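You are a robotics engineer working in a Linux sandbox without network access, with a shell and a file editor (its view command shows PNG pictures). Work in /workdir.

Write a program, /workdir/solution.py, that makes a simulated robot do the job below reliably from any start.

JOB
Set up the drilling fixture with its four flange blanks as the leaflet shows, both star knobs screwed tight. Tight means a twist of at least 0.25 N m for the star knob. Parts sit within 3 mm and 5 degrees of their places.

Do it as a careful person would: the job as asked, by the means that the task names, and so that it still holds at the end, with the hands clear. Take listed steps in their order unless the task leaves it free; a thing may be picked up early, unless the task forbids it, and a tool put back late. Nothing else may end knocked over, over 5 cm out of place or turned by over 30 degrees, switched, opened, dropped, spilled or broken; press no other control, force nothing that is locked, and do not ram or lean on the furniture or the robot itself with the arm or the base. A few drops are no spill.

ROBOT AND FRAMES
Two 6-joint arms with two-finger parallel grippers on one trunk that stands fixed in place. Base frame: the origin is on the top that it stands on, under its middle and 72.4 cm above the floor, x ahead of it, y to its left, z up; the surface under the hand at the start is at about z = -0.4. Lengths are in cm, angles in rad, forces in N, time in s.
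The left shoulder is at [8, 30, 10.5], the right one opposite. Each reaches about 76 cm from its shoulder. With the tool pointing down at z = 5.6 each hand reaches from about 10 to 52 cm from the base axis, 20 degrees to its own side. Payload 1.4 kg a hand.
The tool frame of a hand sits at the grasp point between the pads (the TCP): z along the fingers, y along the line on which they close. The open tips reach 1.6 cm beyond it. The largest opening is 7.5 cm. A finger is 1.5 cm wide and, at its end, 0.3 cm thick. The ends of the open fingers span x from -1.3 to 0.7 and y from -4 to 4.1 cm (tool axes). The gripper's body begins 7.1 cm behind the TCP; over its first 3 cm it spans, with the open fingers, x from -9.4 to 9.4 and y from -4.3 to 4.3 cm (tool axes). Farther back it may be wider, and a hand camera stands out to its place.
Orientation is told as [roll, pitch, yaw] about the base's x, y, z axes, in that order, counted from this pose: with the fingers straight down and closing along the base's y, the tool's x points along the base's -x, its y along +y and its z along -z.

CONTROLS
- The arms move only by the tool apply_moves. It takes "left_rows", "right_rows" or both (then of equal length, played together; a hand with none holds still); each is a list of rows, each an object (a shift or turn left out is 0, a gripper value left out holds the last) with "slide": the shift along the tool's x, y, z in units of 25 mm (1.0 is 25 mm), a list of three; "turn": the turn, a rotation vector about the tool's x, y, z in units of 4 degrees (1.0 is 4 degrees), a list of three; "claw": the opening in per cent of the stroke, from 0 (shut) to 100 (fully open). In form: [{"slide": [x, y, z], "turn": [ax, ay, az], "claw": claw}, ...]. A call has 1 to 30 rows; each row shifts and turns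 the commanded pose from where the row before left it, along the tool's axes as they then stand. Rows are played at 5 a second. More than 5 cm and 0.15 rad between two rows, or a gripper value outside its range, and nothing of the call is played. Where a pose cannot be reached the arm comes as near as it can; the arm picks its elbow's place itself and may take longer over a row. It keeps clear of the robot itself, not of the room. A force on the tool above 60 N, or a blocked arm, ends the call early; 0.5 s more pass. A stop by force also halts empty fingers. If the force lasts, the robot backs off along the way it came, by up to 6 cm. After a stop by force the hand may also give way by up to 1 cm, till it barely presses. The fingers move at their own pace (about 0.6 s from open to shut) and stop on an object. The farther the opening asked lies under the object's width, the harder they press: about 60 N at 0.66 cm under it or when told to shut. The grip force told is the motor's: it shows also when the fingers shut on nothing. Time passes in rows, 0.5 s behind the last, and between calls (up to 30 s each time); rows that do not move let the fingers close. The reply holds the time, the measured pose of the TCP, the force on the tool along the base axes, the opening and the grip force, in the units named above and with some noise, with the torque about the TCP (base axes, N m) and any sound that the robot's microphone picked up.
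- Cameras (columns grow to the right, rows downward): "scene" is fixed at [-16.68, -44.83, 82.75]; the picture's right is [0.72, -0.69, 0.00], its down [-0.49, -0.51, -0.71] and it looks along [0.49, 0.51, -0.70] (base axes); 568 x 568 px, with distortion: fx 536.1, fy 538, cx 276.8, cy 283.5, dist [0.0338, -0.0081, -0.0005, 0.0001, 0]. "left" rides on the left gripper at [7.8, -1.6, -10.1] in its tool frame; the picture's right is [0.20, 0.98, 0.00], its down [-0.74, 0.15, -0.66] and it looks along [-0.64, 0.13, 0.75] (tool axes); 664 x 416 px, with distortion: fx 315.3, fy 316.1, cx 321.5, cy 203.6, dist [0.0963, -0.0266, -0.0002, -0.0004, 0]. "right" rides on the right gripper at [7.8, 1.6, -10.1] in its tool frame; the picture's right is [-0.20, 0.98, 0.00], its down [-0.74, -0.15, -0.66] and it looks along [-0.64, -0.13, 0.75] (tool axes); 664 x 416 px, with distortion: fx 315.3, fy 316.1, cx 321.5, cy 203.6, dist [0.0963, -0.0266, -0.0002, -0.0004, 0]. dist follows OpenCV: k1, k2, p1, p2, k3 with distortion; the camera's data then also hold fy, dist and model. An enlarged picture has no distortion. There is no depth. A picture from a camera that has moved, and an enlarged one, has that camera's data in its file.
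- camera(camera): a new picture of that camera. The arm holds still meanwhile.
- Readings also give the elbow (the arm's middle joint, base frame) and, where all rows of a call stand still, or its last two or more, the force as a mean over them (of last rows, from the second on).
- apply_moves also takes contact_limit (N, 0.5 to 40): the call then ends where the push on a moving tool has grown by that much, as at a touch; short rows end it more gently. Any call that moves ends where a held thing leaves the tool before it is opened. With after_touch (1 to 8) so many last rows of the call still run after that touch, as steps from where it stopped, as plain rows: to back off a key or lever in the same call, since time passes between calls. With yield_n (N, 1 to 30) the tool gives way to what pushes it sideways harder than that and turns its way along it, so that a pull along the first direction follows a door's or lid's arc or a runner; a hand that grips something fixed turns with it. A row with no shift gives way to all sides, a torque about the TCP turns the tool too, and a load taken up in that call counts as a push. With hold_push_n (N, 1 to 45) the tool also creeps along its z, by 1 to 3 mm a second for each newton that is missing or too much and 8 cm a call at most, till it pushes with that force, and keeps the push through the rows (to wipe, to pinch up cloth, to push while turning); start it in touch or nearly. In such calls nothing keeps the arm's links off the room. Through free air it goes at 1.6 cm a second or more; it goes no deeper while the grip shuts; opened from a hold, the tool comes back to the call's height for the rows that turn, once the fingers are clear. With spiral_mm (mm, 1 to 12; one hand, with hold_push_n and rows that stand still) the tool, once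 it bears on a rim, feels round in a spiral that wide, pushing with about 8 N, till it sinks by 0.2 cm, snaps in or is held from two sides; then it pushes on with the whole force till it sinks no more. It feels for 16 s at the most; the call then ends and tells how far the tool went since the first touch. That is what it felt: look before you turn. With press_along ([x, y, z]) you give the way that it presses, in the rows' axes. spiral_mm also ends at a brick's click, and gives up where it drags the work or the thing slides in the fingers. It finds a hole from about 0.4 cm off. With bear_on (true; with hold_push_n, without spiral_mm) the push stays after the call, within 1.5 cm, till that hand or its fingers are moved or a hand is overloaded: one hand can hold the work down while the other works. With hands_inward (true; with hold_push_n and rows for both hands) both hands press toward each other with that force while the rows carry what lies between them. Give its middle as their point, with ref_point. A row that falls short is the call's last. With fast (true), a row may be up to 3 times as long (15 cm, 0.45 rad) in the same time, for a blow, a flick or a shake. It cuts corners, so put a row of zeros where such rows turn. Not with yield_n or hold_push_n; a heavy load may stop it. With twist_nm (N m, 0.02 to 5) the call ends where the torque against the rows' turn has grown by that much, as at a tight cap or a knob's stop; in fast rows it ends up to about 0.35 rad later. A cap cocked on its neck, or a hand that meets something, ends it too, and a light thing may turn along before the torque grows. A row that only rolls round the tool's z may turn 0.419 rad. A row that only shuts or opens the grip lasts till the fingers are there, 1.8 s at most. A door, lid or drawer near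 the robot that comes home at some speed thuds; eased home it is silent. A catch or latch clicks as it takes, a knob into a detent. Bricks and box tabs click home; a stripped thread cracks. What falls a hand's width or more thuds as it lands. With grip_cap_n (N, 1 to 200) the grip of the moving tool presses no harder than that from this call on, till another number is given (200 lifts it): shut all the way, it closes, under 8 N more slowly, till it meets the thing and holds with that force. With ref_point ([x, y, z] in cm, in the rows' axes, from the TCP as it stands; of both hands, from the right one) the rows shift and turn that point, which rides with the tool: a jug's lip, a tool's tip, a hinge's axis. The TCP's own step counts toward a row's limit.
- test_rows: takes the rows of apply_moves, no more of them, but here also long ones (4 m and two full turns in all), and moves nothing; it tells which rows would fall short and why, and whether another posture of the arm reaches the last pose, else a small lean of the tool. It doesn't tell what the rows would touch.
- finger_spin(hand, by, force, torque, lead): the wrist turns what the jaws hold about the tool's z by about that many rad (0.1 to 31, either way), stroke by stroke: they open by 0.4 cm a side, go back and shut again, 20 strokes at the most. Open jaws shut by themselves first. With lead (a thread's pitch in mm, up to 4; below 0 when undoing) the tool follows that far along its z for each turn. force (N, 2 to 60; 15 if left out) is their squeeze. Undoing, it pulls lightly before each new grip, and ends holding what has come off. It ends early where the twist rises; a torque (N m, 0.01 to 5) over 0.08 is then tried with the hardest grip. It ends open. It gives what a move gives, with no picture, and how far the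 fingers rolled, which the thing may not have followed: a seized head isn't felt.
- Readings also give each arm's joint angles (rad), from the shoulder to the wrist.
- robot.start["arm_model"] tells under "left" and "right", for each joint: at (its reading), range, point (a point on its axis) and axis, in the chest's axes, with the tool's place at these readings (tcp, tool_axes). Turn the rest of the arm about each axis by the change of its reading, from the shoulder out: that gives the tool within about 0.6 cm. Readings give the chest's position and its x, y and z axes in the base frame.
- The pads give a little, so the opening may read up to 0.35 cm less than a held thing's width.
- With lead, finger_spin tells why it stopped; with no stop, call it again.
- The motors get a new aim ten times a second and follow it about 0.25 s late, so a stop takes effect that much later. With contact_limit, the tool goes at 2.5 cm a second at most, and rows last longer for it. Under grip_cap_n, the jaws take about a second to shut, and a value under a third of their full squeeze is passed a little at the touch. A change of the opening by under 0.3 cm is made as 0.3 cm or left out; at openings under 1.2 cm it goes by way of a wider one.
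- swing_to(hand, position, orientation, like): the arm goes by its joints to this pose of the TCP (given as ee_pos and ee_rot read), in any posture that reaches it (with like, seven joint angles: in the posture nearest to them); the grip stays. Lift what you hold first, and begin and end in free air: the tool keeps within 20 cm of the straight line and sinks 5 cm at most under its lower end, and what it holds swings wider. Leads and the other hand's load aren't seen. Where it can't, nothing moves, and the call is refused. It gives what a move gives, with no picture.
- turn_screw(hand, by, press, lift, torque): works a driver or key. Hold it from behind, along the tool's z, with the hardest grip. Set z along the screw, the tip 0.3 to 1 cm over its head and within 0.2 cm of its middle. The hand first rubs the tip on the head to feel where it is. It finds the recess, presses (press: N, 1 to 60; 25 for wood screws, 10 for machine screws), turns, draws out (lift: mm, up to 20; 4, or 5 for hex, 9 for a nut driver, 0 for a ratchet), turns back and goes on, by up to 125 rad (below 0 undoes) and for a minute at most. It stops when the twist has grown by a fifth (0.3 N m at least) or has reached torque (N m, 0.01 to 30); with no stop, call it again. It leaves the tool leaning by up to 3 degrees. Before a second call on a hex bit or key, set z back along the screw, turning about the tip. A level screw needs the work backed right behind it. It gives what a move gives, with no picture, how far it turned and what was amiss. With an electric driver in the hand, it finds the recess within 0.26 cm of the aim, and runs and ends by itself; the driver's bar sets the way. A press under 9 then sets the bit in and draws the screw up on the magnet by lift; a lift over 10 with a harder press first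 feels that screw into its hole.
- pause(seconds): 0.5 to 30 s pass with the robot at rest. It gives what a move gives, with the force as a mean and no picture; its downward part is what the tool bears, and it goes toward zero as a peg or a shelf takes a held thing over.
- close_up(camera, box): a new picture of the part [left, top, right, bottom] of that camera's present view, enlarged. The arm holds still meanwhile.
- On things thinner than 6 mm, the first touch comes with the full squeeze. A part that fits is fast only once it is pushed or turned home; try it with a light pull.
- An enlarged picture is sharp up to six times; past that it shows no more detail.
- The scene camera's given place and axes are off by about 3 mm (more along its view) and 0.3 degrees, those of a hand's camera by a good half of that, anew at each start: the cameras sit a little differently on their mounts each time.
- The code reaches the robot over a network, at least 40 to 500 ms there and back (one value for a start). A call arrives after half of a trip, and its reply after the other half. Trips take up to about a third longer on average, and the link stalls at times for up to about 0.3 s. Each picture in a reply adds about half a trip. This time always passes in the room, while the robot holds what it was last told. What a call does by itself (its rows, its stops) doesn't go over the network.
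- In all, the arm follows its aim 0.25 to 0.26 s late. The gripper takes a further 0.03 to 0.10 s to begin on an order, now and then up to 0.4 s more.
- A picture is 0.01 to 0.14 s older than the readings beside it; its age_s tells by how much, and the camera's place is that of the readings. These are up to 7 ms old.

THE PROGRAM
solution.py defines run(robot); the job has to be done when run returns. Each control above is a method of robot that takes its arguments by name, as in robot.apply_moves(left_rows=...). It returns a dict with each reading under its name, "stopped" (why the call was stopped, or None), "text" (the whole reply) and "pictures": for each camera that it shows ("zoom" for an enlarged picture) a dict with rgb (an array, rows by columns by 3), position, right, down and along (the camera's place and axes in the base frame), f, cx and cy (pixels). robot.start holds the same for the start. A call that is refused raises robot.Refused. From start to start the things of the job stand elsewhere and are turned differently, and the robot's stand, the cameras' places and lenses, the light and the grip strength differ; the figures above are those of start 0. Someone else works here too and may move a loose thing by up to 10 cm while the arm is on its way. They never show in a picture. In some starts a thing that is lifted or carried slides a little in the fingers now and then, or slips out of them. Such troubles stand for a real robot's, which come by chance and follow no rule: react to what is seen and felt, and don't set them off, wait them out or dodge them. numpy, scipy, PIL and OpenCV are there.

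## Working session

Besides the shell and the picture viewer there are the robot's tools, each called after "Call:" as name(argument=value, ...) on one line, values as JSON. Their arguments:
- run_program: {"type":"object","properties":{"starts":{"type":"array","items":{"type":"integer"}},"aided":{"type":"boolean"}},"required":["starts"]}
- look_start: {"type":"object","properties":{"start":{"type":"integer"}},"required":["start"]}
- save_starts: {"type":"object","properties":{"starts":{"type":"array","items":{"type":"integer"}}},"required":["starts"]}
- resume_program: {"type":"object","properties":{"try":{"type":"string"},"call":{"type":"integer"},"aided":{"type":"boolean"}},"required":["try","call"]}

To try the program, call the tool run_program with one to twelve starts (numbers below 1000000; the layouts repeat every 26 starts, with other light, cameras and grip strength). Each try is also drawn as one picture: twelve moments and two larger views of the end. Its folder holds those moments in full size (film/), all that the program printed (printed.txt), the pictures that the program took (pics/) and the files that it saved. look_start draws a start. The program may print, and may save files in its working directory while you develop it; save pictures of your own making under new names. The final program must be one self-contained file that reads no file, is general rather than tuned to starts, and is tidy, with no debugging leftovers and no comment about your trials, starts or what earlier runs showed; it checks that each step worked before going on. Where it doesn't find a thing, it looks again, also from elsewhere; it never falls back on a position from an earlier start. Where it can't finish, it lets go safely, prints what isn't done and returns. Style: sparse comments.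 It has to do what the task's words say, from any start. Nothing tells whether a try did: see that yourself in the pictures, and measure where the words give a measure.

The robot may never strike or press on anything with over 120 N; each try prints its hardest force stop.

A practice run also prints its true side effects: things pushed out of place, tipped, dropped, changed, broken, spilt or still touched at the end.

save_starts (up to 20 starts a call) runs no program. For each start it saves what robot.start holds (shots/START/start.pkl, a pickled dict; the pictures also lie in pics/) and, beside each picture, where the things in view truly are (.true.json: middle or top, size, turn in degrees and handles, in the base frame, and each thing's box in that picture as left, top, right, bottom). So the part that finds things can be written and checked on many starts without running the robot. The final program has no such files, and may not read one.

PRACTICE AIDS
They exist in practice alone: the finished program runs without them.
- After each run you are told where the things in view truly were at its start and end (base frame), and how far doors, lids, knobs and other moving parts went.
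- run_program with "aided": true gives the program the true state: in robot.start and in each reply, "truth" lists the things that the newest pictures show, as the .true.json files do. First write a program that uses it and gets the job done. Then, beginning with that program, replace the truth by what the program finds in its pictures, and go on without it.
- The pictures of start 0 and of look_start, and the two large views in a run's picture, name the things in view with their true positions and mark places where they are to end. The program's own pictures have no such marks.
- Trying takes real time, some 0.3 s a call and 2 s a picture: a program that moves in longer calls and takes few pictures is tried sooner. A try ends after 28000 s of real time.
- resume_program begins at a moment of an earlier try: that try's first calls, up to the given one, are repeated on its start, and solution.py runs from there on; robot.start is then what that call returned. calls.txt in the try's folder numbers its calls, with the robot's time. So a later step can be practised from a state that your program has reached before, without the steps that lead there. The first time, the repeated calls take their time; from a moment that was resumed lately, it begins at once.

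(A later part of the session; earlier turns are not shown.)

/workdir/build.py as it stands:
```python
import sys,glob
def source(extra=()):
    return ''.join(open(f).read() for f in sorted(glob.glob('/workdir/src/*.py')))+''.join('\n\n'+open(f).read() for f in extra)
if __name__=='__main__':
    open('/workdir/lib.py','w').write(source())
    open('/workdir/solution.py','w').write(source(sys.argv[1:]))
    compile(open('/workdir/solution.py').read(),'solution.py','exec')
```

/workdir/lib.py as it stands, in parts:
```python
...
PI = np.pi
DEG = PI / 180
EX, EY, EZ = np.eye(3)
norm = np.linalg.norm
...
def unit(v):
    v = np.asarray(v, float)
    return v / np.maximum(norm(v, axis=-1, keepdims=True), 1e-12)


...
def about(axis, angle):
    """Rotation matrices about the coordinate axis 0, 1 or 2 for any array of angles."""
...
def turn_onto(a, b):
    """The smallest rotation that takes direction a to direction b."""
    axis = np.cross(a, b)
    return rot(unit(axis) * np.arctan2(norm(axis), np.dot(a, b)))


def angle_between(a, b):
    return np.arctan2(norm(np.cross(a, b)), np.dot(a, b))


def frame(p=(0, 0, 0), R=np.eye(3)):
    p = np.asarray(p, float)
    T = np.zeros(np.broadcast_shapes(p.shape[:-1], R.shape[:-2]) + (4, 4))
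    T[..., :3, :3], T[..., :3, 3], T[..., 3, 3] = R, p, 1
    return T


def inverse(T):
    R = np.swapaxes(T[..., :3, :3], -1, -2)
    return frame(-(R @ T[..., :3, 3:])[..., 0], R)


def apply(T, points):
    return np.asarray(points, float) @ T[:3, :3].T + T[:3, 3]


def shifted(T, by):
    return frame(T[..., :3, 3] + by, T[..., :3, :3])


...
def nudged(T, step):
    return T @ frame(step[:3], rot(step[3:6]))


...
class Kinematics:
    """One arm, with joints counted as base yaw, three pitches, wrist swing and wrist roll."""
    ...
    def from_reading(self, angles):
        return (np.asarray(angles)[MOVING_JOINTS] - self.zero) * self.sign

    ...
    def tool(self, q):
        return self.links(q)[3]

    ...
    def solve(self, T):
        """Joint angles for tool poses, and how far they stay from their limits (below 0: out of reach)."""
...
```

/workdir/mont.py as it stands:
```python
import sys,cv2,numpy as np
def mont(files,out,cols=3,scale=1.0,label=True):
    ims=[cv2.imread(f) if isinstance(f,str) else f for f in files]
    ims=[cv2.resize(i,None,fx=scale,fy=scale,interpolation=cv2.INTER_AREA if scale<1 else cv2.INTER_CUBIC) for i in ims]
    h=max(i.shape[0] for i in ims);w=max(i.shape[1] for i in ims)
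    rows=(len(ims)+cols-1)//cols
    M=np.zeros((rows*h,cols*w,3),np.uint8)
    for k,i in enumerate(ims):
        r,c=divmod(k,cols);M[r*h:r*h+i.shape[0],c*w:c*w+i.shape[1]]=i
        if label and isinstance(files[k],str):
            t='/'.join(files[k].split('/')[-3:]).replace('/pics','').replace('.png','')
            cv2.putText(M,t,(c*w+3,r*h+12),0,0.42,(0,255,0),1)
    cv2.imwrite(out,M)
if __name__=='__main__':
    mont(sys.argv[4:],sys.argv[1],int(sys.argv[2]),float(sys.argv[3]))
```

```bash
cd /workdir; cat > /tmp/v.py <<'EOF'
import sys;sys.path.insert(0,'/workdir')
from lib import *
from mont import mont
import pickle
st,log=pickle.load(open('runs/006_start15/log.pkl','rb'))
k=Kinematics(st['arm_model']['left'],st['chest position'])
def cam(p): return frame(p['position'],np.array([p['right'],p['down'],p['along']]).T)
def pr(p,X):
    x=apply(inverse(cam(p)),X);return (np.array([p['cx'],p['cy']])+p['f']*x[...,:2]/x[...,2:])
ims=[]
for i,e in enumerate([e for e in log if e['tag']=='hand']):
    p=e['pic'];im=cv2.resize((255*(p['rgb'][...,::-1]/255.)**0.55).astype(np.uint8),None,fx=1.5,fy=1.5)
    T=k.tool(k.from_reading(e['r']['left_joint angles']))
    ax=EX if i in(0,3) else EY
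    for a in range(-12,13,2):
        for z in range(-28,3,2):
            u=pr(p,apply(T,a*ax+z*EZ))*1.5
            cv2.circle(im,tuple(u.astype(int)),2 if a%10==0 or z%10==0 else 1,(0,0,255) if a==0 or z==0 else (0,255,0),-1)
    ims.append(im[:,120:-120])
mont(ims[:3],'/tmp/a.png',3)
ims=[e['pic']['rgb'][...,::-1] for e in log if e['tag']=='own'][1:3]+[e['pic']['rgb'][...,::-1] for e in log if e['tag']=='cal'][::13]
mont(ims,'/tmp/b.png',3,0.9)
print([e['pic']['rgb'].shape for e in log if e['tag']=='own'],{k:v for k,v in log[-1]['pic'].items() if k!='rgb'})
EOF
python /tmp/v.py
```

```text
[(415, 664, 3), (415, 664, 3), (415, 664, 3), (415, 664, 3)] {'position': array([ 40.  , -26.74,  36.12]), 'right': array([ 0.7112, -0.6948,  0.1064]), 'down': array([-0.6974, -0.6784,  0.231 ]), 'along': array([-0.0884, -0.2385, -0.9671]), 'f': 326.3, 'cx': 323.2, 'cy': 203.2, 'age_s': 0.033}
```

View /tmp/a.png

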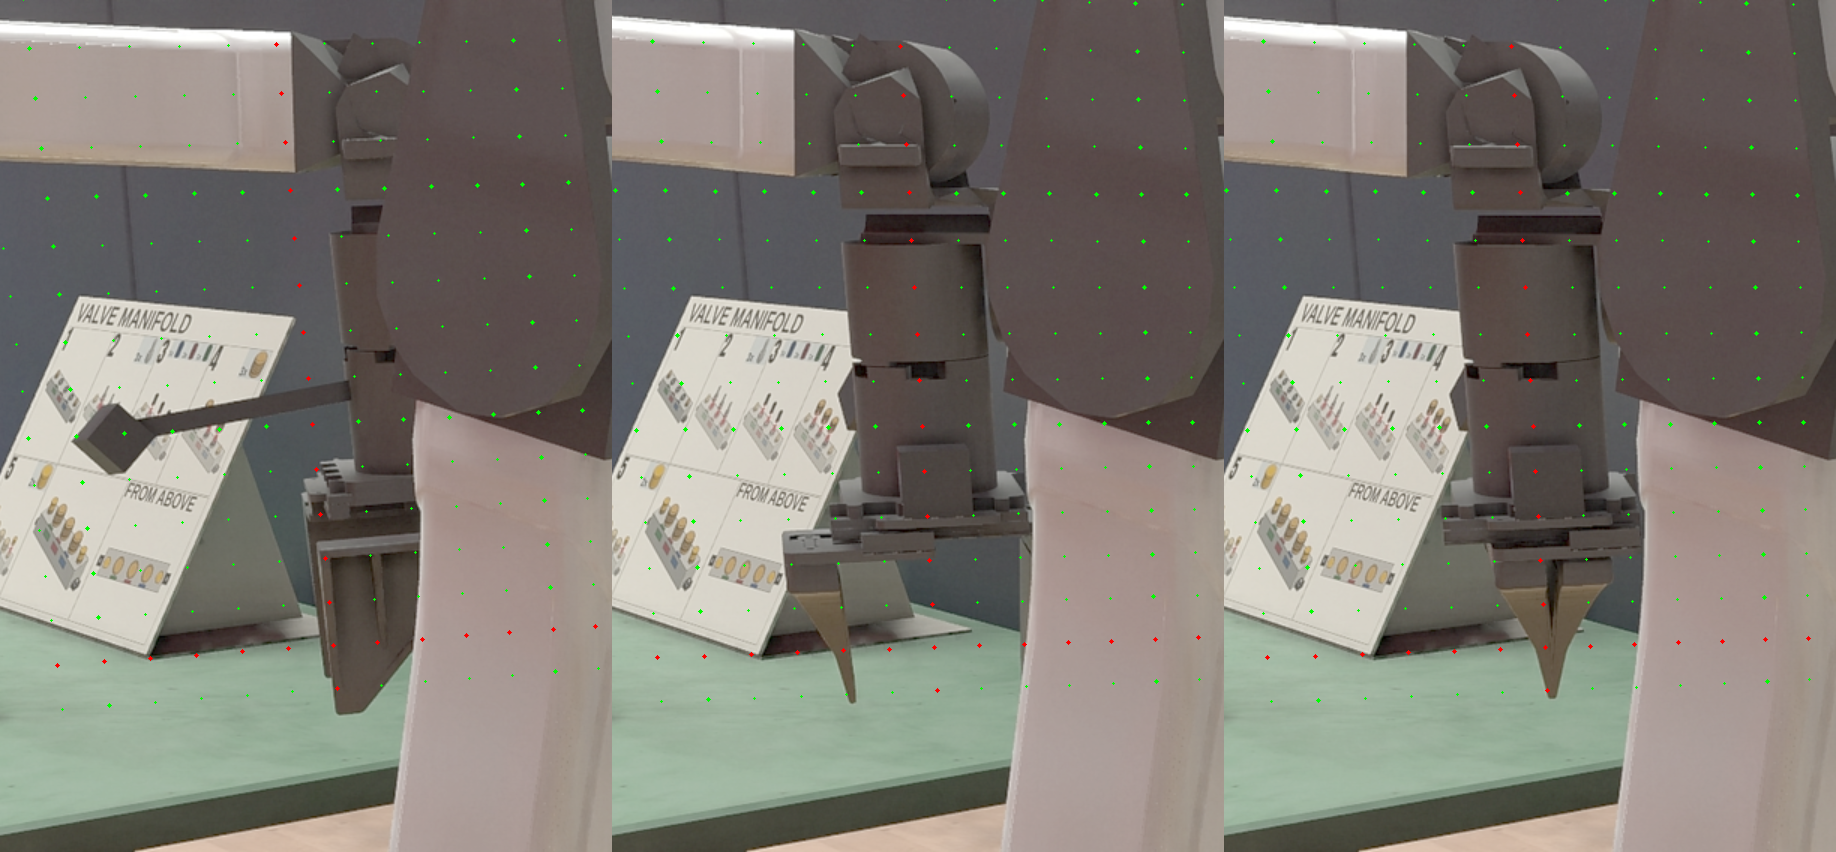

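View /tmp/b.png

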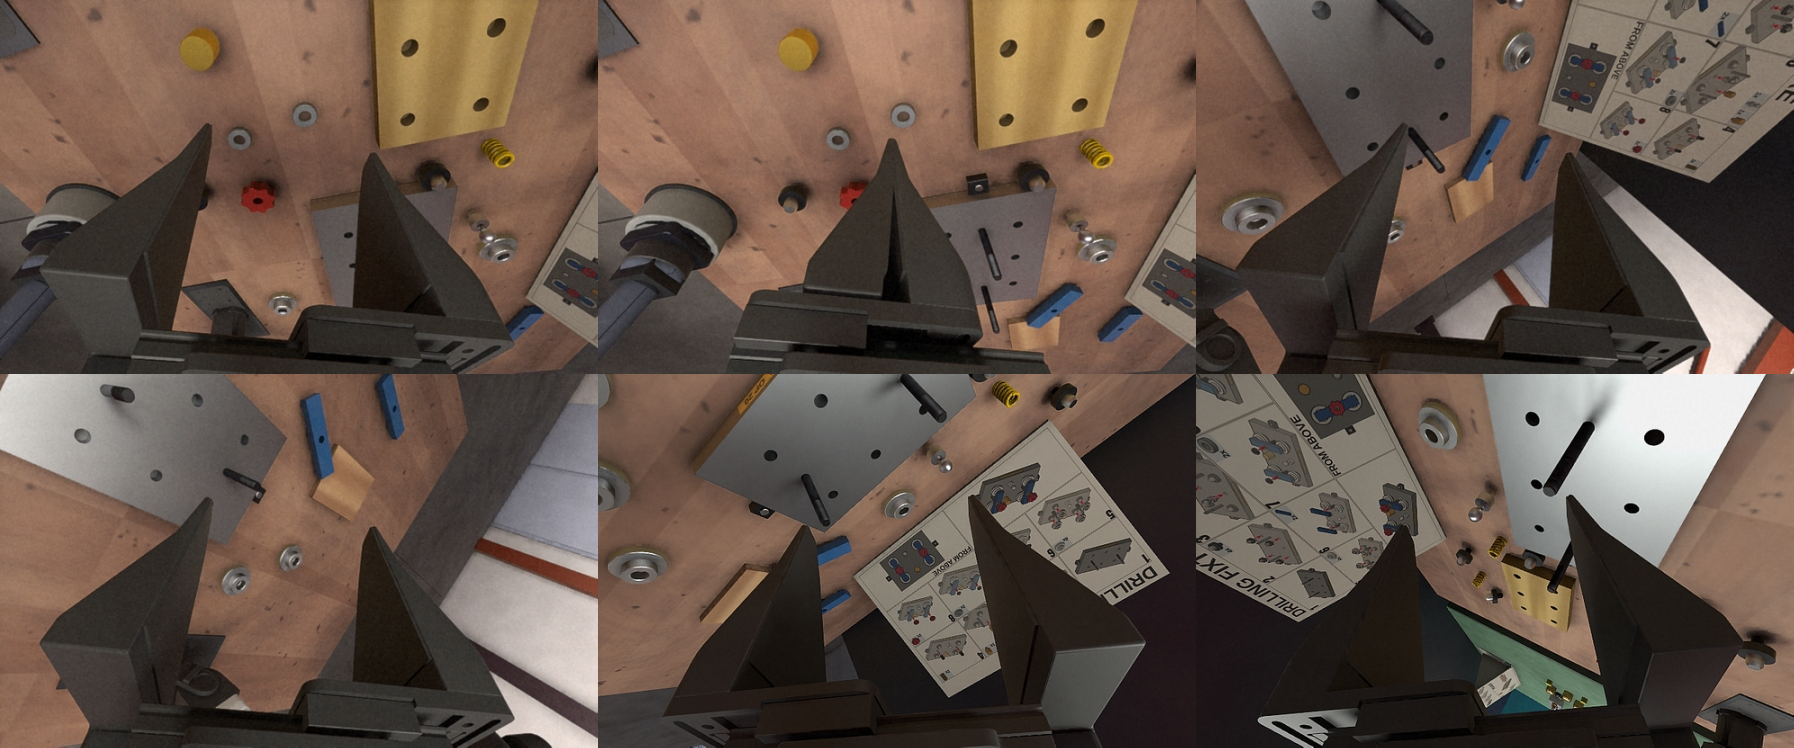

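```bash
cd /workdir; cat > src/30_shapes.py <<'EOF'


# ---------------------------------------------------------------- shapes

def steps(length, spacing, least=1):
    n = max(least, int(round(length / spacing)))
    return (np.arange(n) + 0.5) / n


def circle(radius, z, spacing, at=(0, 0)):
    a = 2 * PI * steps(2 * PI * radius, spacing, 16)
    out = np.c_[np.cos(a), np.sin(a), 0 * a]
    return out * radius + [*at, z], np.cross(EZ, out)


class Turned:
    """A body of revolution. The profile holds (radius, height) and, at a sharp rim, a third value."""
    CELL = 0.02

    def __init__(self, profile, at=(0, 0)):
        self.at = np.array([*at, 0.0])
        self.profile = np.array([p[:2] for p in profile], float)
        self.rims = [p[:2] for p in profile if len(p) > 2]
        self.corner = np.array([-0.2, self.profile[:, 1].min() - 0.2])
        outline = np.where([[True, False]] & (self.profile == 0), -0.2, self.profile)
        cells = np.round((outline - self.corner) / self.CELL).astype(np.int32)
        grid = cv2.fillPoly(np.zeros(cells.max(0)[::-1] + 4, np.uint8), [cells], 1)
        self.grid = cv2.erode(grid, np.ones((5, 5), np.uint8)) > 0

    def inside(self, p):
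        r = np.hypot(p[..., 0] - self.at[0], p[..., 1] - self.at[1])
        i = np.clip((p[..., 2] - self.corner[1]) / self.CELL + 0.5, 0, self.grid.shape[0] - 1).astype(int)
        j = np.clip((r - self.corner[0]) / self.CELL + 0.5, 0, self.grid.shape[1] - 1).astype(int)
        return self.grid[i, j]

    def edges(self, eye, spacing):
        found = [circle(r, z, spacing, self.at[:2]) for r, z in self.rims]
        eye = eye - self.at
        d = np.diff(self.profile, axis=0)
        way = np.r_[0, np.cumsum(norm(d, axis=1))]
        s = steps(way[-1], spacing) * way[-1]
        r, z = np.interp(s, way, self.profile[:, 0]), np.interp(s, way, self.profile[:, 1])
        dr, dz = d[np.searchsorted(way, s) - 1].T
        cosine = (r + dr / np.maximum(dz, 1e-6) * (eye[2] - z)) / max(np.hypot(*eye[:2]), 1e-6)
        limb = (dz > 1e-3) & (abs(cosine) < 0.97)
        for side in (-1, 1):
            a = np.arctan2(eye[1], eye[0]) + side * np.arccos(cosine[limb])
            out = np.c_[np.cos(a), np.sin(a)]
            found.append((np.c_[out * r[limb, None], z[limb]] + self.at, unit(np.c_[out * dr[limb, None], dz[limb]])))
        return found

    def corners(self):
        return np.vstack([circle(r, z, 9, self.at[:2])[0] for r, z in self.profile])


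class Sphere:
    def __init__(self, radius, z):
        self.radius, self.centre = radius, z * EZ

    def inside(self, p):
        return norm(p - self.centre, axis=-1) < self.radius - 0.04

    def edges(self, eye, spacing):
        sine = self.radius / norm(eye - self.centre)
        R = turn_onto(EZ, unit(eye - self.centre))
        p, d = circle(self.radius * np.sqrt(1 - sine ** 2), self.radius * sine, spacing)
        return [(p @ R.T + self.centre, d @ R.T)]

    def corners(self):
        return np.vstack([circle(self.radius * np.cos(a), self.centre[2] + self.radius * np.sin(a), 9)[0]
                          for a in np.linspace(-PI / 2, PI / 2, 7)])


class Prism:
    """An outline drawn up from one height to another, with round holes (x, y, radius) through it."""
    CELL = 0.04

    def __init__(self, outline, low, high, holes=()):
        self.outline, self.low, self.high, self.holes = np.array(outline, float), low, high, holes
        self.corner = self.outline.min(0) - 0.2
        cells = np.round((self.outline - self.corner) / self.CELL).astype(np.int32)
        grid = cv2.fillPoly(np.zeros(cells.max(0)[::-1] + 4, np.uint8), [cells], 1)
        self.grid = cv2.erode(grid, np.ones((3, 3), np.uint8)) > 0
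        self.known = {}

    def inside(self, p):
        cell = np.clip((p[..., :2] - self.corner) / self.CELL + 0.5, 0, np.array(self.grid.shape[::-1]) - 1).astype(int)
        return self.grid[cell[..., 1], cell[..., 0]] & (p[..., 2] > self.low + 0.03) & (p[..., 2] < self.high - 0.03)

    def edges(self, eye, spacing):
        if spacing not in self.known:
            loop = np.vstack([self.outline, self.outline[:1]])
            d = np.diff(loop, axis=0)
            way = np.r_[0, np.cumsum(norm(d, axis=1))]
            s = steps(way[-1], spacing) * way[-1]
            xy = np.c_[np.interp(s, way, loop[:, 0]), np.interp(s, way, loop[:, 1])]
            along = unit(np.c_[d[np.searchsorted(way, s) - 1], 0 * s])
            self.known[spacing] = [edge for z in (self.low, self.high) for edge in
                                   [(np.c_[xy, z + 0 * s], along)] +
                                   [circle(r, z, spacing / 2, (x, y)) for x, y, r in self.holes]]
        return self.known[spacing]

    def corners(self):
        return np.array([[*p, z] for p in self.outline for z in (self.low, self.high)])


class Solid:
    def __init__(self, *pieces, spacing=0.2):
        self.pieces, self.spacing = pieces, spacing
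        corners = np.vstack([piece.corners() for piece in pieces])
        self.hull = corners[ConvexHull(corners).vertices]
        self.middle = (corners.min(0) + corners.max(0)) / 2
        self.reach = norm(corners - self.middle, axis=1).max()

    def inside(self, p):
        return np.any([piece.inside(p) for piece in self.pieces], axis=0)

    def hides(self, points, eye):
        """Which points cannot be seen from the eye; both are given in the solid's own frame."""
        ray = unit(eye - points)
        nearest = ((self.middle - points) * ray).sum(1)
        half = np.sqrt(np.maximum(self.reach ** 2 - norm(self.middle - points, axis=1) ** 2 + nearest ** 2, 0))
        hidden = (half > 0) & (nearest + half > 0.1)
        near = np.maximum(nearest - half, 0.08)[hidden, None]
        s = near + ((nearest + half)[hidden, None] - near) * np.linspace(0, 1, int(24 + 5 * self.reach)) ** 1.4
        hidden[hidden] = self.inside(points[hidden, None] + s[..., None] * ray[hidden, None]).any(1)
        return hidden

    def edges(self, eye):
        """Points on the edges that show from the eye, and the edges' directions."""
        found = [edge for piece in self.pieces for edge in piece.edges(eye, self.spacing)]
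        points, along = np.vstack([e[0] for e in found]), np.vstack([e[1] for e in found])
        shown = ~self.hides(points, eye)
        return points[shown], along[shown]


def rectangle(length, width):
    return np.array([[-1, -1], [1, -1], [1, 1], [-1, 1]]) * [length / 2, width / 2]
EOF
cat > src/40_view.py <<'EOF'


# ---------------------------------------------------------------- pictures

def camera_pose(picture):
    u, _, vt = np.linalg.svd(np.array([picture['right'], picture['down'], picture['along']], float).T)
    return frame(picture['position'], u @ vt)


def sample(image, uv):
    flat = np.asarray(uv, np.float32).reshape(-1, 2)
    rows = np.zeros((len(flat) // 1024 + 1, 1024, 2), np.float32)
    rows.reshape(-1, 2)[:len(flat)] = flat
    values = cv2.remap(image, rows, None, cv2.INTER_LINEAR).reshape((-1,) + image.shape[2:])
    return values[:len(flat)].reshape(np.shape(uv)[:-1] + image.shape[2:])


class View:
    """A picture without distortion. 'free' marks the pixels that the robot does not cover."""

    def __init__(self, rgb, f, centre, pose, free=None):
        self.rgb, self.f, self.centre, self.pose = rgb, f, np.array(centre, float), pose
        self.free = np.ones(rgb.shape[:2], np.uint8) if free is None else free
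        self.free[:2] = self.free[-2:] = self.free[:, :2] = self.free[:, -2:] = 0
        self._slopes = None

    def pixels(self, local):
        return self.centre + self.f * local[..., :2] / np.maximum(local[..., 2:], 0.5)

    def project(self, points):
        return self.pixels(apply(inverse(self.pose), points))

    def rays(self, uv):
        flat = (np.asarray(uv, float) - self.centre) / self.f
        return np.concatenate([flat, np.ones(flat.shape[:-1] + (1,))], -1) @ self.pose[:3, :3].T

    def on_level(self, uv, z):
        rays = self.rays(uv)
        return self.pose[:3, 3] + rays * (z - self.pose[2, 3]) / np.minimum(rays[..., 2:], -1e-3)

    def shows(self, uv):
        cell = np.clip(np.round(uv), 0, np.array(self.free.shape[::-1]) - 1).astype(int)
        return self.free[cell[..., 1], cell[..., 0]] > 0

    def matrix(self):
        return np.array([[self.f, 0, self.centre[0]], [0, self.f, self.centre[1]], [0, 0, 1]])

    def facing(self, point, radius, scale):
        """The part round a point as an upright camera aimed at it would see it, at scale pixels a cm."""
        sight = point - self.pose[:3, 3]
        right = unit(np.cross(sight, EZ) + 1e-9 * EX)
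        R = np.array([right, np.cross(unit(sight), right), unit(sight)]).T
        half, f = int(radius * scale), scale * norm(sight)
        warp = self.matrix() @ self.pose[:3, :3].T @ R @ np.linalg.inv([[f, 0, half], [0, f, half], [0, 0, 1]])
        over = int(np.clip(self.f / f + 0.7, 1, 4))
        shrink = np.array([[1, 0, (1 - over) / 2], [0, 1, (1 - over) / 2], [0, 0, over]])
        size = 2 * half + 1
        rgb = cv2.warpPerspective(self.rgb, warp @ shrink, (size * over,) * 2,
                                  flags=cv2.WARP_INVERSE_MAP | cv2.INTER_CUBIC, borderMode=cv2.BORDER_REPLICATE)
        free = cv2.warpPerspective(self.free, warp, (size, size), flags=cv2.WARP_INVERSE_MAP | cv2.INTER_NEAREST)
        rgb = cv2.resize(rgb, (size, size), interpolation=cv2.INTER_AREA)
        return View(rgb, f, (half, half), frame(self.pose[:3, 3], R), free)

    def tones(self, blur):
        """Lightness, redness and yellowness on a logarithmic scale."""
        r, g, b = np.log(cv2.GaussianBlur(self.rgb.astype(np.float32), (0, 0), blur) + 25).transpose(2, 0, 1)
        return np.dstack([(r + g + b) / 3, r - g, (r + g) / 2 - b])

    def slopes(self):
        """Squared edge strength as a vector at twice the edge normal's angle, in units of the grain."""
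        if self._slopes is None:
            tones = self.tones(0.9) - 0.6 * self.tones(3.0)
            gx, gy = cv2.Scharr(tones, -1, 1, 0) / 32, cv2.Scharr(tones, -1, 0, 1) / 32
            doubled = np.dstack([(gx * gx - gy * gy).sum(2), 2 * (gx * gy).sum(2)])
            strength = norm(doubled, axis=2)[self.free > 0]
            grain = np.percentile(strength, 35) if len(strength) else 0
            self._slopes = (doubled * self.free[..., None] / (10 * grain + 0.008 ** 2)).astype(np.float32)
        return self._slopes

    def edge_field(self, blur):
        """Like slopes, but with all clear edges equally strong and spread by blur pixels."""
        slopes = self.slopes()
        strength = norm(slopes, axis=2)
        field = slopes / (cv2.dilate(strength, np.ones((5, 5), np.uint8)) * 0.5 + strength * 0.5 + 1)[..., None]
        return cv2.GaussianBlur(field, (0, 0), blur) * np.float32(np.hypot(1, blur))


def outline(view, solid, pose, others=()):
    """The edges of a solid that the view shows: their points, pixels and normals."""
    eye = view.pose[:3, 3]
    points, along = solid.edges(apply(inverse(pose), eye))
    world = apply(pose, points)
    uv = view.project(world)
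    tangent = view.project(apply(pose, points + 0.01 * along)) - uv
    shown = view.shows(uv) & (apply(inverse(view.pose), world)[:, 2] > 3)
    for other, at in others:
        shown[shown] = ~other.hides(apply(inverse(at), world[shown]), apply(inverse(at), eye))
    return points[shown], uv[shown], unit(tangent[shown, ::-1] * [1, -1])


def doubled(normals):
    return np.stack([normals[..., 0] ** 2 - normals[..., 1] ** 2, 2 * normals[..., 0] * normals[..., 1]], -1)


def edges_across(view, uv, normals, span):
    """Along each normal: the offsets of the edges that cross it, and their clearness from 0 to 1."""
    offsets = np.arange(-int(span) - 1, int(span) + 2)
    power = (sample(view.slopes(), uv[:, None] + offsets[:, None] * normals[:, None]) * doubled(normals)[:, None]).sum(2)
    height = np.sqrt(np.maximum(power, 0))
    before, at, after = height[:, :-2], height[:, 1:-1], height[:, 2:]
    peak = (at > before) & (at >= after)
    fine = 0.5 * (after - before) / np.maximum(2 * at - before - after, 1e-6)
    rival = ndimage.maximum_filter1d(at, 9, axis=1)
    return offsets[1:-1] + fine * peak, peak * at ** 2 / (at ** 2 + 1 + 0.08 * rival ** 2) * 1.08


class Fit:
    def __init__(self, x, spread, score, count):
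        self.x, self.spread, self.score, self.count = x, spread, score, count


def fit_edges(scene, sigma, span, start=None, last_width=1.0):
    """Finds the values x that lay the edges of scene(x) on those in its pictures.

    scene(x) lists (view, camera pose, solid, its pose, what may hide it); sigma holds the
    expected size of each value, span the expected error in pixels.
    """
    sigma = np.asarray(sigma, float)
    x = np.zeros(len(sigma)) if start is None else np.array(start, float)
    prior = np.diag(sigma ** -2.0)
    widths = [last_width] * 2
    while widths[0] < span:
        widths.insert(0, widths[0] * 1.7)
    for width in widths:
        varied = [scene(x + 1e-4 * e) for e in np.eye(len(x))]
        rows = []
        for k, (view, camera, solid, pose, others) in enumerate(scene(x)):
            back = view.pose @ inverse(camera)
            points, uv, normals = outline(view, solid, back @ pose, [(s, back @ at) for s, at in others])
            moved = [view.pixels(apply(inverse(v[k][1]) @ v[k][3], points)) - uv for v in varied]
            rows.append(((np.array(moved) * normals).sum(2).T / 1e-4, *edges_across(view, uv, normals, 2.5 * width + 1)))
        J, offsets, clear = (np.vstack(column) for column in zip(*rows))
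        if len(J) < 8:
            return Fit(x, np.diag(sigma ** 2), 0.0, len(J))
        step, each = np.zeros(len(x)), np.arange(len(J))
        for _ in range(4):
            weights = clear * np.exp(-0.5 * ((offsets - (J @ step)[:, None]) / width) ** 2)
            best = weights.argmax(1)
            weight = weights[each, best]
            weighted = J.T * weight / (1.5 * width) ** 2
            information = weighted @ J + prior
            step = np.linalg.solve(information, weighted @ offsets[each, best] - prior @ x)
        x = x + step
    return Fit(x, np.linalg.inv(information), weight.mean(), len(J))
EOF
python build.py
cat > dev.py <<'EOF'
import sys;sys.path.insert(0,'/workdir')
from lib import *
from mont import mont
import pickle,time,json,glob,os
np.set_printoptions(precision=3,suppress=True,linewidth=170)
def mkview(p): return View(p['rgb'],p['f'],(p['cx'],p['cy']),camera_pose(p))
def draw(view,items,scale=1,gamma=0.8,col=(0,255,0),text=None):
    im=cv2.resize((255*(view.rgb[...,::-1]/255.)**gamma).astype(np.uint8),None,fx=scale,fy=scale,interpolation=cv2.INTER_CUBIC)
    for it in items:
        _,uv,n=outline(view,it[0],it[1],it[2] if len(it)>2 else ())
        for u in (uv+.5)*scale-.5: cv2.circle(im,tuple(np.round(u*16).astype(int)),12,col,-1,cv2.LINE_AA,4)
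    if text: 
        for i,t in enumerate(text.split('\n')): cv2.putText(im,t,(2,11+12*i),0,.4,(0,0,0),3);cv2.putText(im,t,(2,11+12*i),0,.4,(255,255,255),1)
    return im
EOF
cat > /tmp/v.py <<'EOF'
from dev import *
ims=[]
for s,names in ((15,None),(1,['ball']),(5,['pin'])):
  st,log=pickle.load(open(f'runs/006_start{s}/log.pkl','rb'))
  seen=set()
  for e in log:
    if e['tag']!='part':continue
    t=e['truth'];n=t['name'].split()[-1]
    if (n,t['tilt']) in seen or (names and (n not in names or t['tilt']==0)):continue
    seen.add((n,t['tilt']))
    v=mkview(e['pic']).facing(np.array(t['centre']),3.2,60)
    im=draw(v,[],1,0.6,text=n)
    for i in range(-3,4):
        for j in range(-3,4): cv2.circle(im,(192+60*i,192+60*j),1,(0,255,0),-1)
    ims.append(im)
mont(ims,'/tmp/a.png',4)
EOF
PYTHONPATH=. python /tmp/v.py
```

```text
Traceback (most recent call last):
  File "/tmp/v.py", line 1, in <module>
    from dev import *
  File "/workdir/dev.py", line 2, in <module>
    from lib import *
  File "/workdir/lib.py", line 4, in <module>
    import cv2
ModuleNotFoundError: No module named 'cv2'
```

View /tmp/a.png

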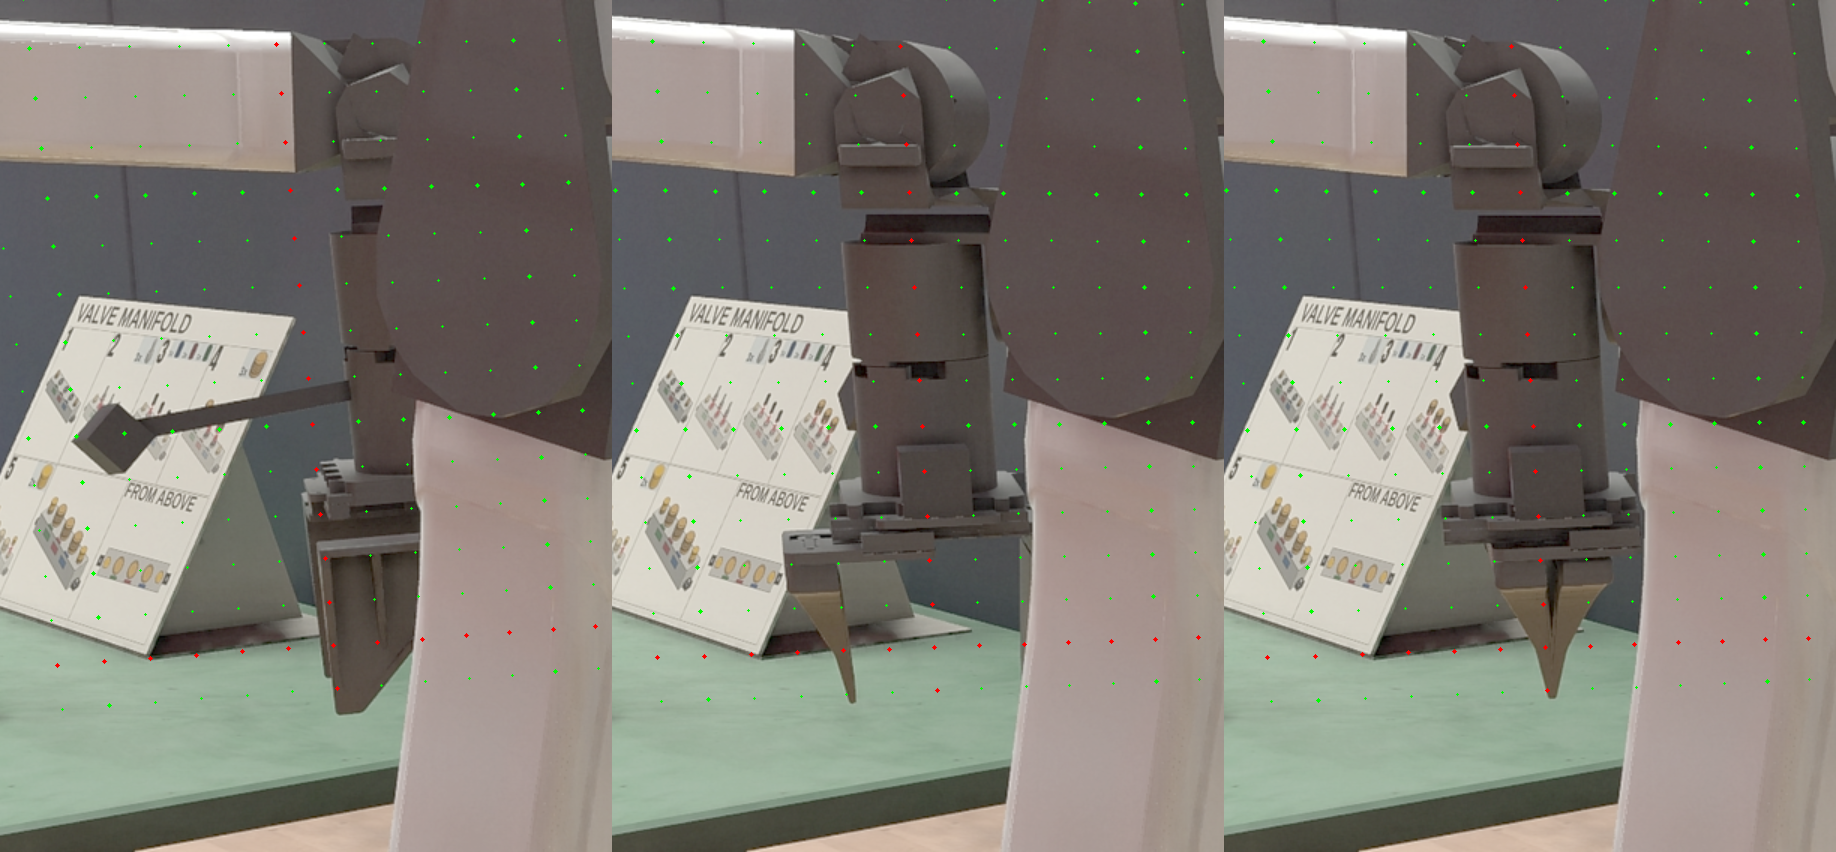

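```bash
cd /workdir; cp /tmp/v.py t_v.py; rm /tmp/a.png; python t_v.py
```

```text
(no output)
```

View /tmp/a.png

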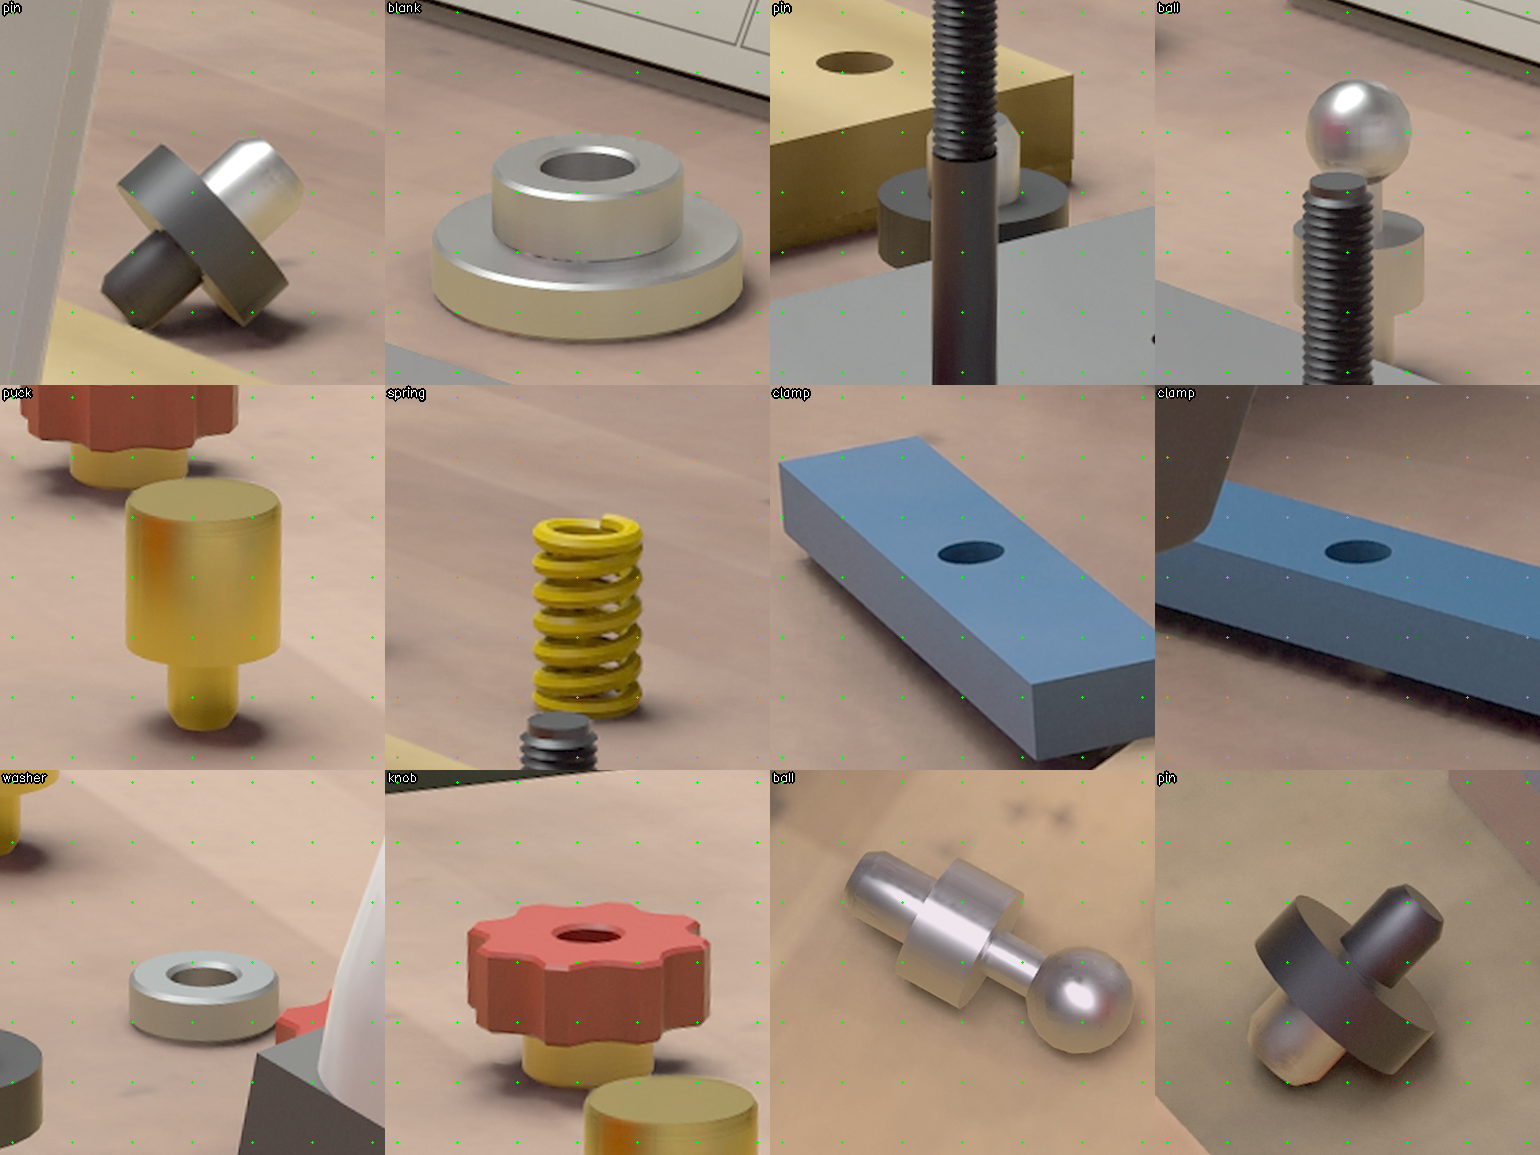

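```bash
cd /workdir; cat > src/35_parts.py <<'EOF'


def star(tip, valley):
    share = np.array([-0.12, 0.12, 0.3, 0.5, 0.7])
    radii = np.tile([tip, tip, valley + 0.09, valley, valley + 0.09], 8)
    a = ((np.arange(8)[:, None] + share) * PI / 4).ravel()
    return np.c_[radii * np.cos(a), radii * np.sin(a)]


RIM = 1
SHANK = [(0, 0), (0.4, 0, RIM), (0.59, 0.35), (0.59, 1.4, RIM)]
SOLIDS = {
    'pin': Solid(Turned(SHANK + [(1.55, 1.4, RIM), (1.55, 2.4, RIM), (0.77, 2.4, RIM), (0.77, 3.3),
                                 (0.55, 3.7, RIM), (0, 3.7)])),
    'ball': Solid(Turned(SHANK + [(1.1, 1.4, RIM), (1.1, 2.7, RIM), (0.4, 2.7, RIM), (0.4, 3.6), (0, 3.6)]),
                  Sphere(0.86, 4.34)),
    'puck': Solid(Turned(SHANK + [(1.3, 1.4, RIM), (1.3, 3.82), (1.26, 3.9, RIM), (0, 3.9)])),
    'spring': Solid(Turned([(0.58, 0), (0.87, 0.05, RIM), (0.87, 3.05, RIM), (0.58, 3.05, RIM)]), spacing=0.15),
    'flange': Solid(Turned([(0.8, 0), (2.6, 0.05, RIM), (2.6, 0.9), (2.55, 0.96, RIM), (1.6, 1.0, RIM), (1.6, 2.1),
                            (1.55, 2.16, RIM), (0.8, 2.2, RIM)]), spacing=0.25),
    'washer': Solid(Turned([(0.53, 0), (1.25, 0.04, RIM), (1.25, 0.7), (1.2, 0.76, RIM), (0.58, 0.77, RIM)]),
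                    spacing=0.15),
    'knob': Solid(Prism(star(2.03, 1.7), 1.05, 2.37, [(0, 0, 0.58)]),
                  Turned([(0.5, 0), (1.1, 0, RIM), (1.1, 1.05), (0.5, 1.05)]), spacing=0.15),
    'clamp': Solid(Prism(rectangle(12, 2.6), 0.6, 1.9, [(0, 0, 0.57)]), spacing=0.3),
}

PLATE_SIZE, PLATE_HEIGHT, STUD_HEIGHT = (25, 17), 2.0, 7.1
PIN_HOLES = [(x, y) for x in (-7, 7) for y in (4.5, -4.5)]
BALL_HOLE, PUCK_HOLE = (0, -4.5), (0, 4.5)
HOLES = PIN_HOLES + [BALL_HOLE, PUCK_HOLE]
STUDS = [(-7, 0), (7, 0)]
STUD = Solid(Turned([(0, 0), (0.5, 0, RIM), (0.5, STUD_HEIGHT - 0.3), (0.42, STUD_HEIGHT, RIM), (0, STUD_HEIGHT)]),
             spacing=0.4)
PLATE = Solid(Prism(rectangle(*PLATE_SIZE), -PLATE_HEIGHT, 0, [(x, y, 0.62) for x, y in HOLES]), spacing=0.6)
EOF
python build.py
cat > t_v.py <<'EOF'
from dev import *
ims=[]
NM={'blank':'flange'}
for s in (15,0,1,5):
  st,log=pickle.load(open(f'runs/006_start{s}/log.pkl','rb'))
  seen=set()
  for e in log:
    if e['tag']!='part':continue
    t=e['truth'];n=t['name'].split()[-1];n=NM.get(n,n)
    if (n,t['tilt']) in seen or (s==15 and n in('ball',)) or (s==15 and t['tilt']==0 and n in ('pin',)) or (s==5 and not(t['tilt'] or n=='knob')) or (s==0 and n=='clamp'):continue
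    seen.add((n,t['tilt']))
    S=SOLIDS[n];c=np.array(t['centre'])
    v=mkview(e['pic']).facing(c,*((3.2,30) if n!='clamp' else (7,13.7)))
    best=None
    for yaw in np.arange(0,2*PI,PI/12) if t['tilt'] or n=='clamp' else np.arange(0,PI/4,PI/16) if n=='knob' else [0]:
        R=about(2,yaw)@about(0,t['tilt']*DEG);T=frame(c-R@S.middle,R)
        _,uv,nn=outline(v,S,T);F=v.edge_field(1.5);g=np.stack(np.meshgrid(*[np.arange(-30,31,1.5)]*2),-1).reshape(-1,2)
        sc=(sample(F,uv+g[:,None])*doubled(nn)).sum(2).mean(1);i=sc.argmax()
        if best is None or sc[i]>best[0]: best=sc[i],shifted(T,v.pose[:3,:2]@g[i]*norm(c-v.pose[:3,3])/v.f)
    T=best[1]
    mk=lambda x: nudged(shifted(T,v.pose[:3,:3]@x[:3]),np.r_[0,0,0,x[3:]])
    f=fit_edges(lambda x:[(v,v.pose,S,mk(x),())],[.3,.3,.5,.1,.1,.1],3)
    ims.append(draw(v,[(S,mk(f.x))],1.9,text=f'{n} {best[0]:.2f} {f.score:.2f} tilt {angle_between(mk(f.x)[:3,2],EZ)/DEG:.1f}/{t["tilt"]}'))
mont(ims,'/tmp/a.png',5)
EOF
python t_v.py
```

```text
(no output)
```

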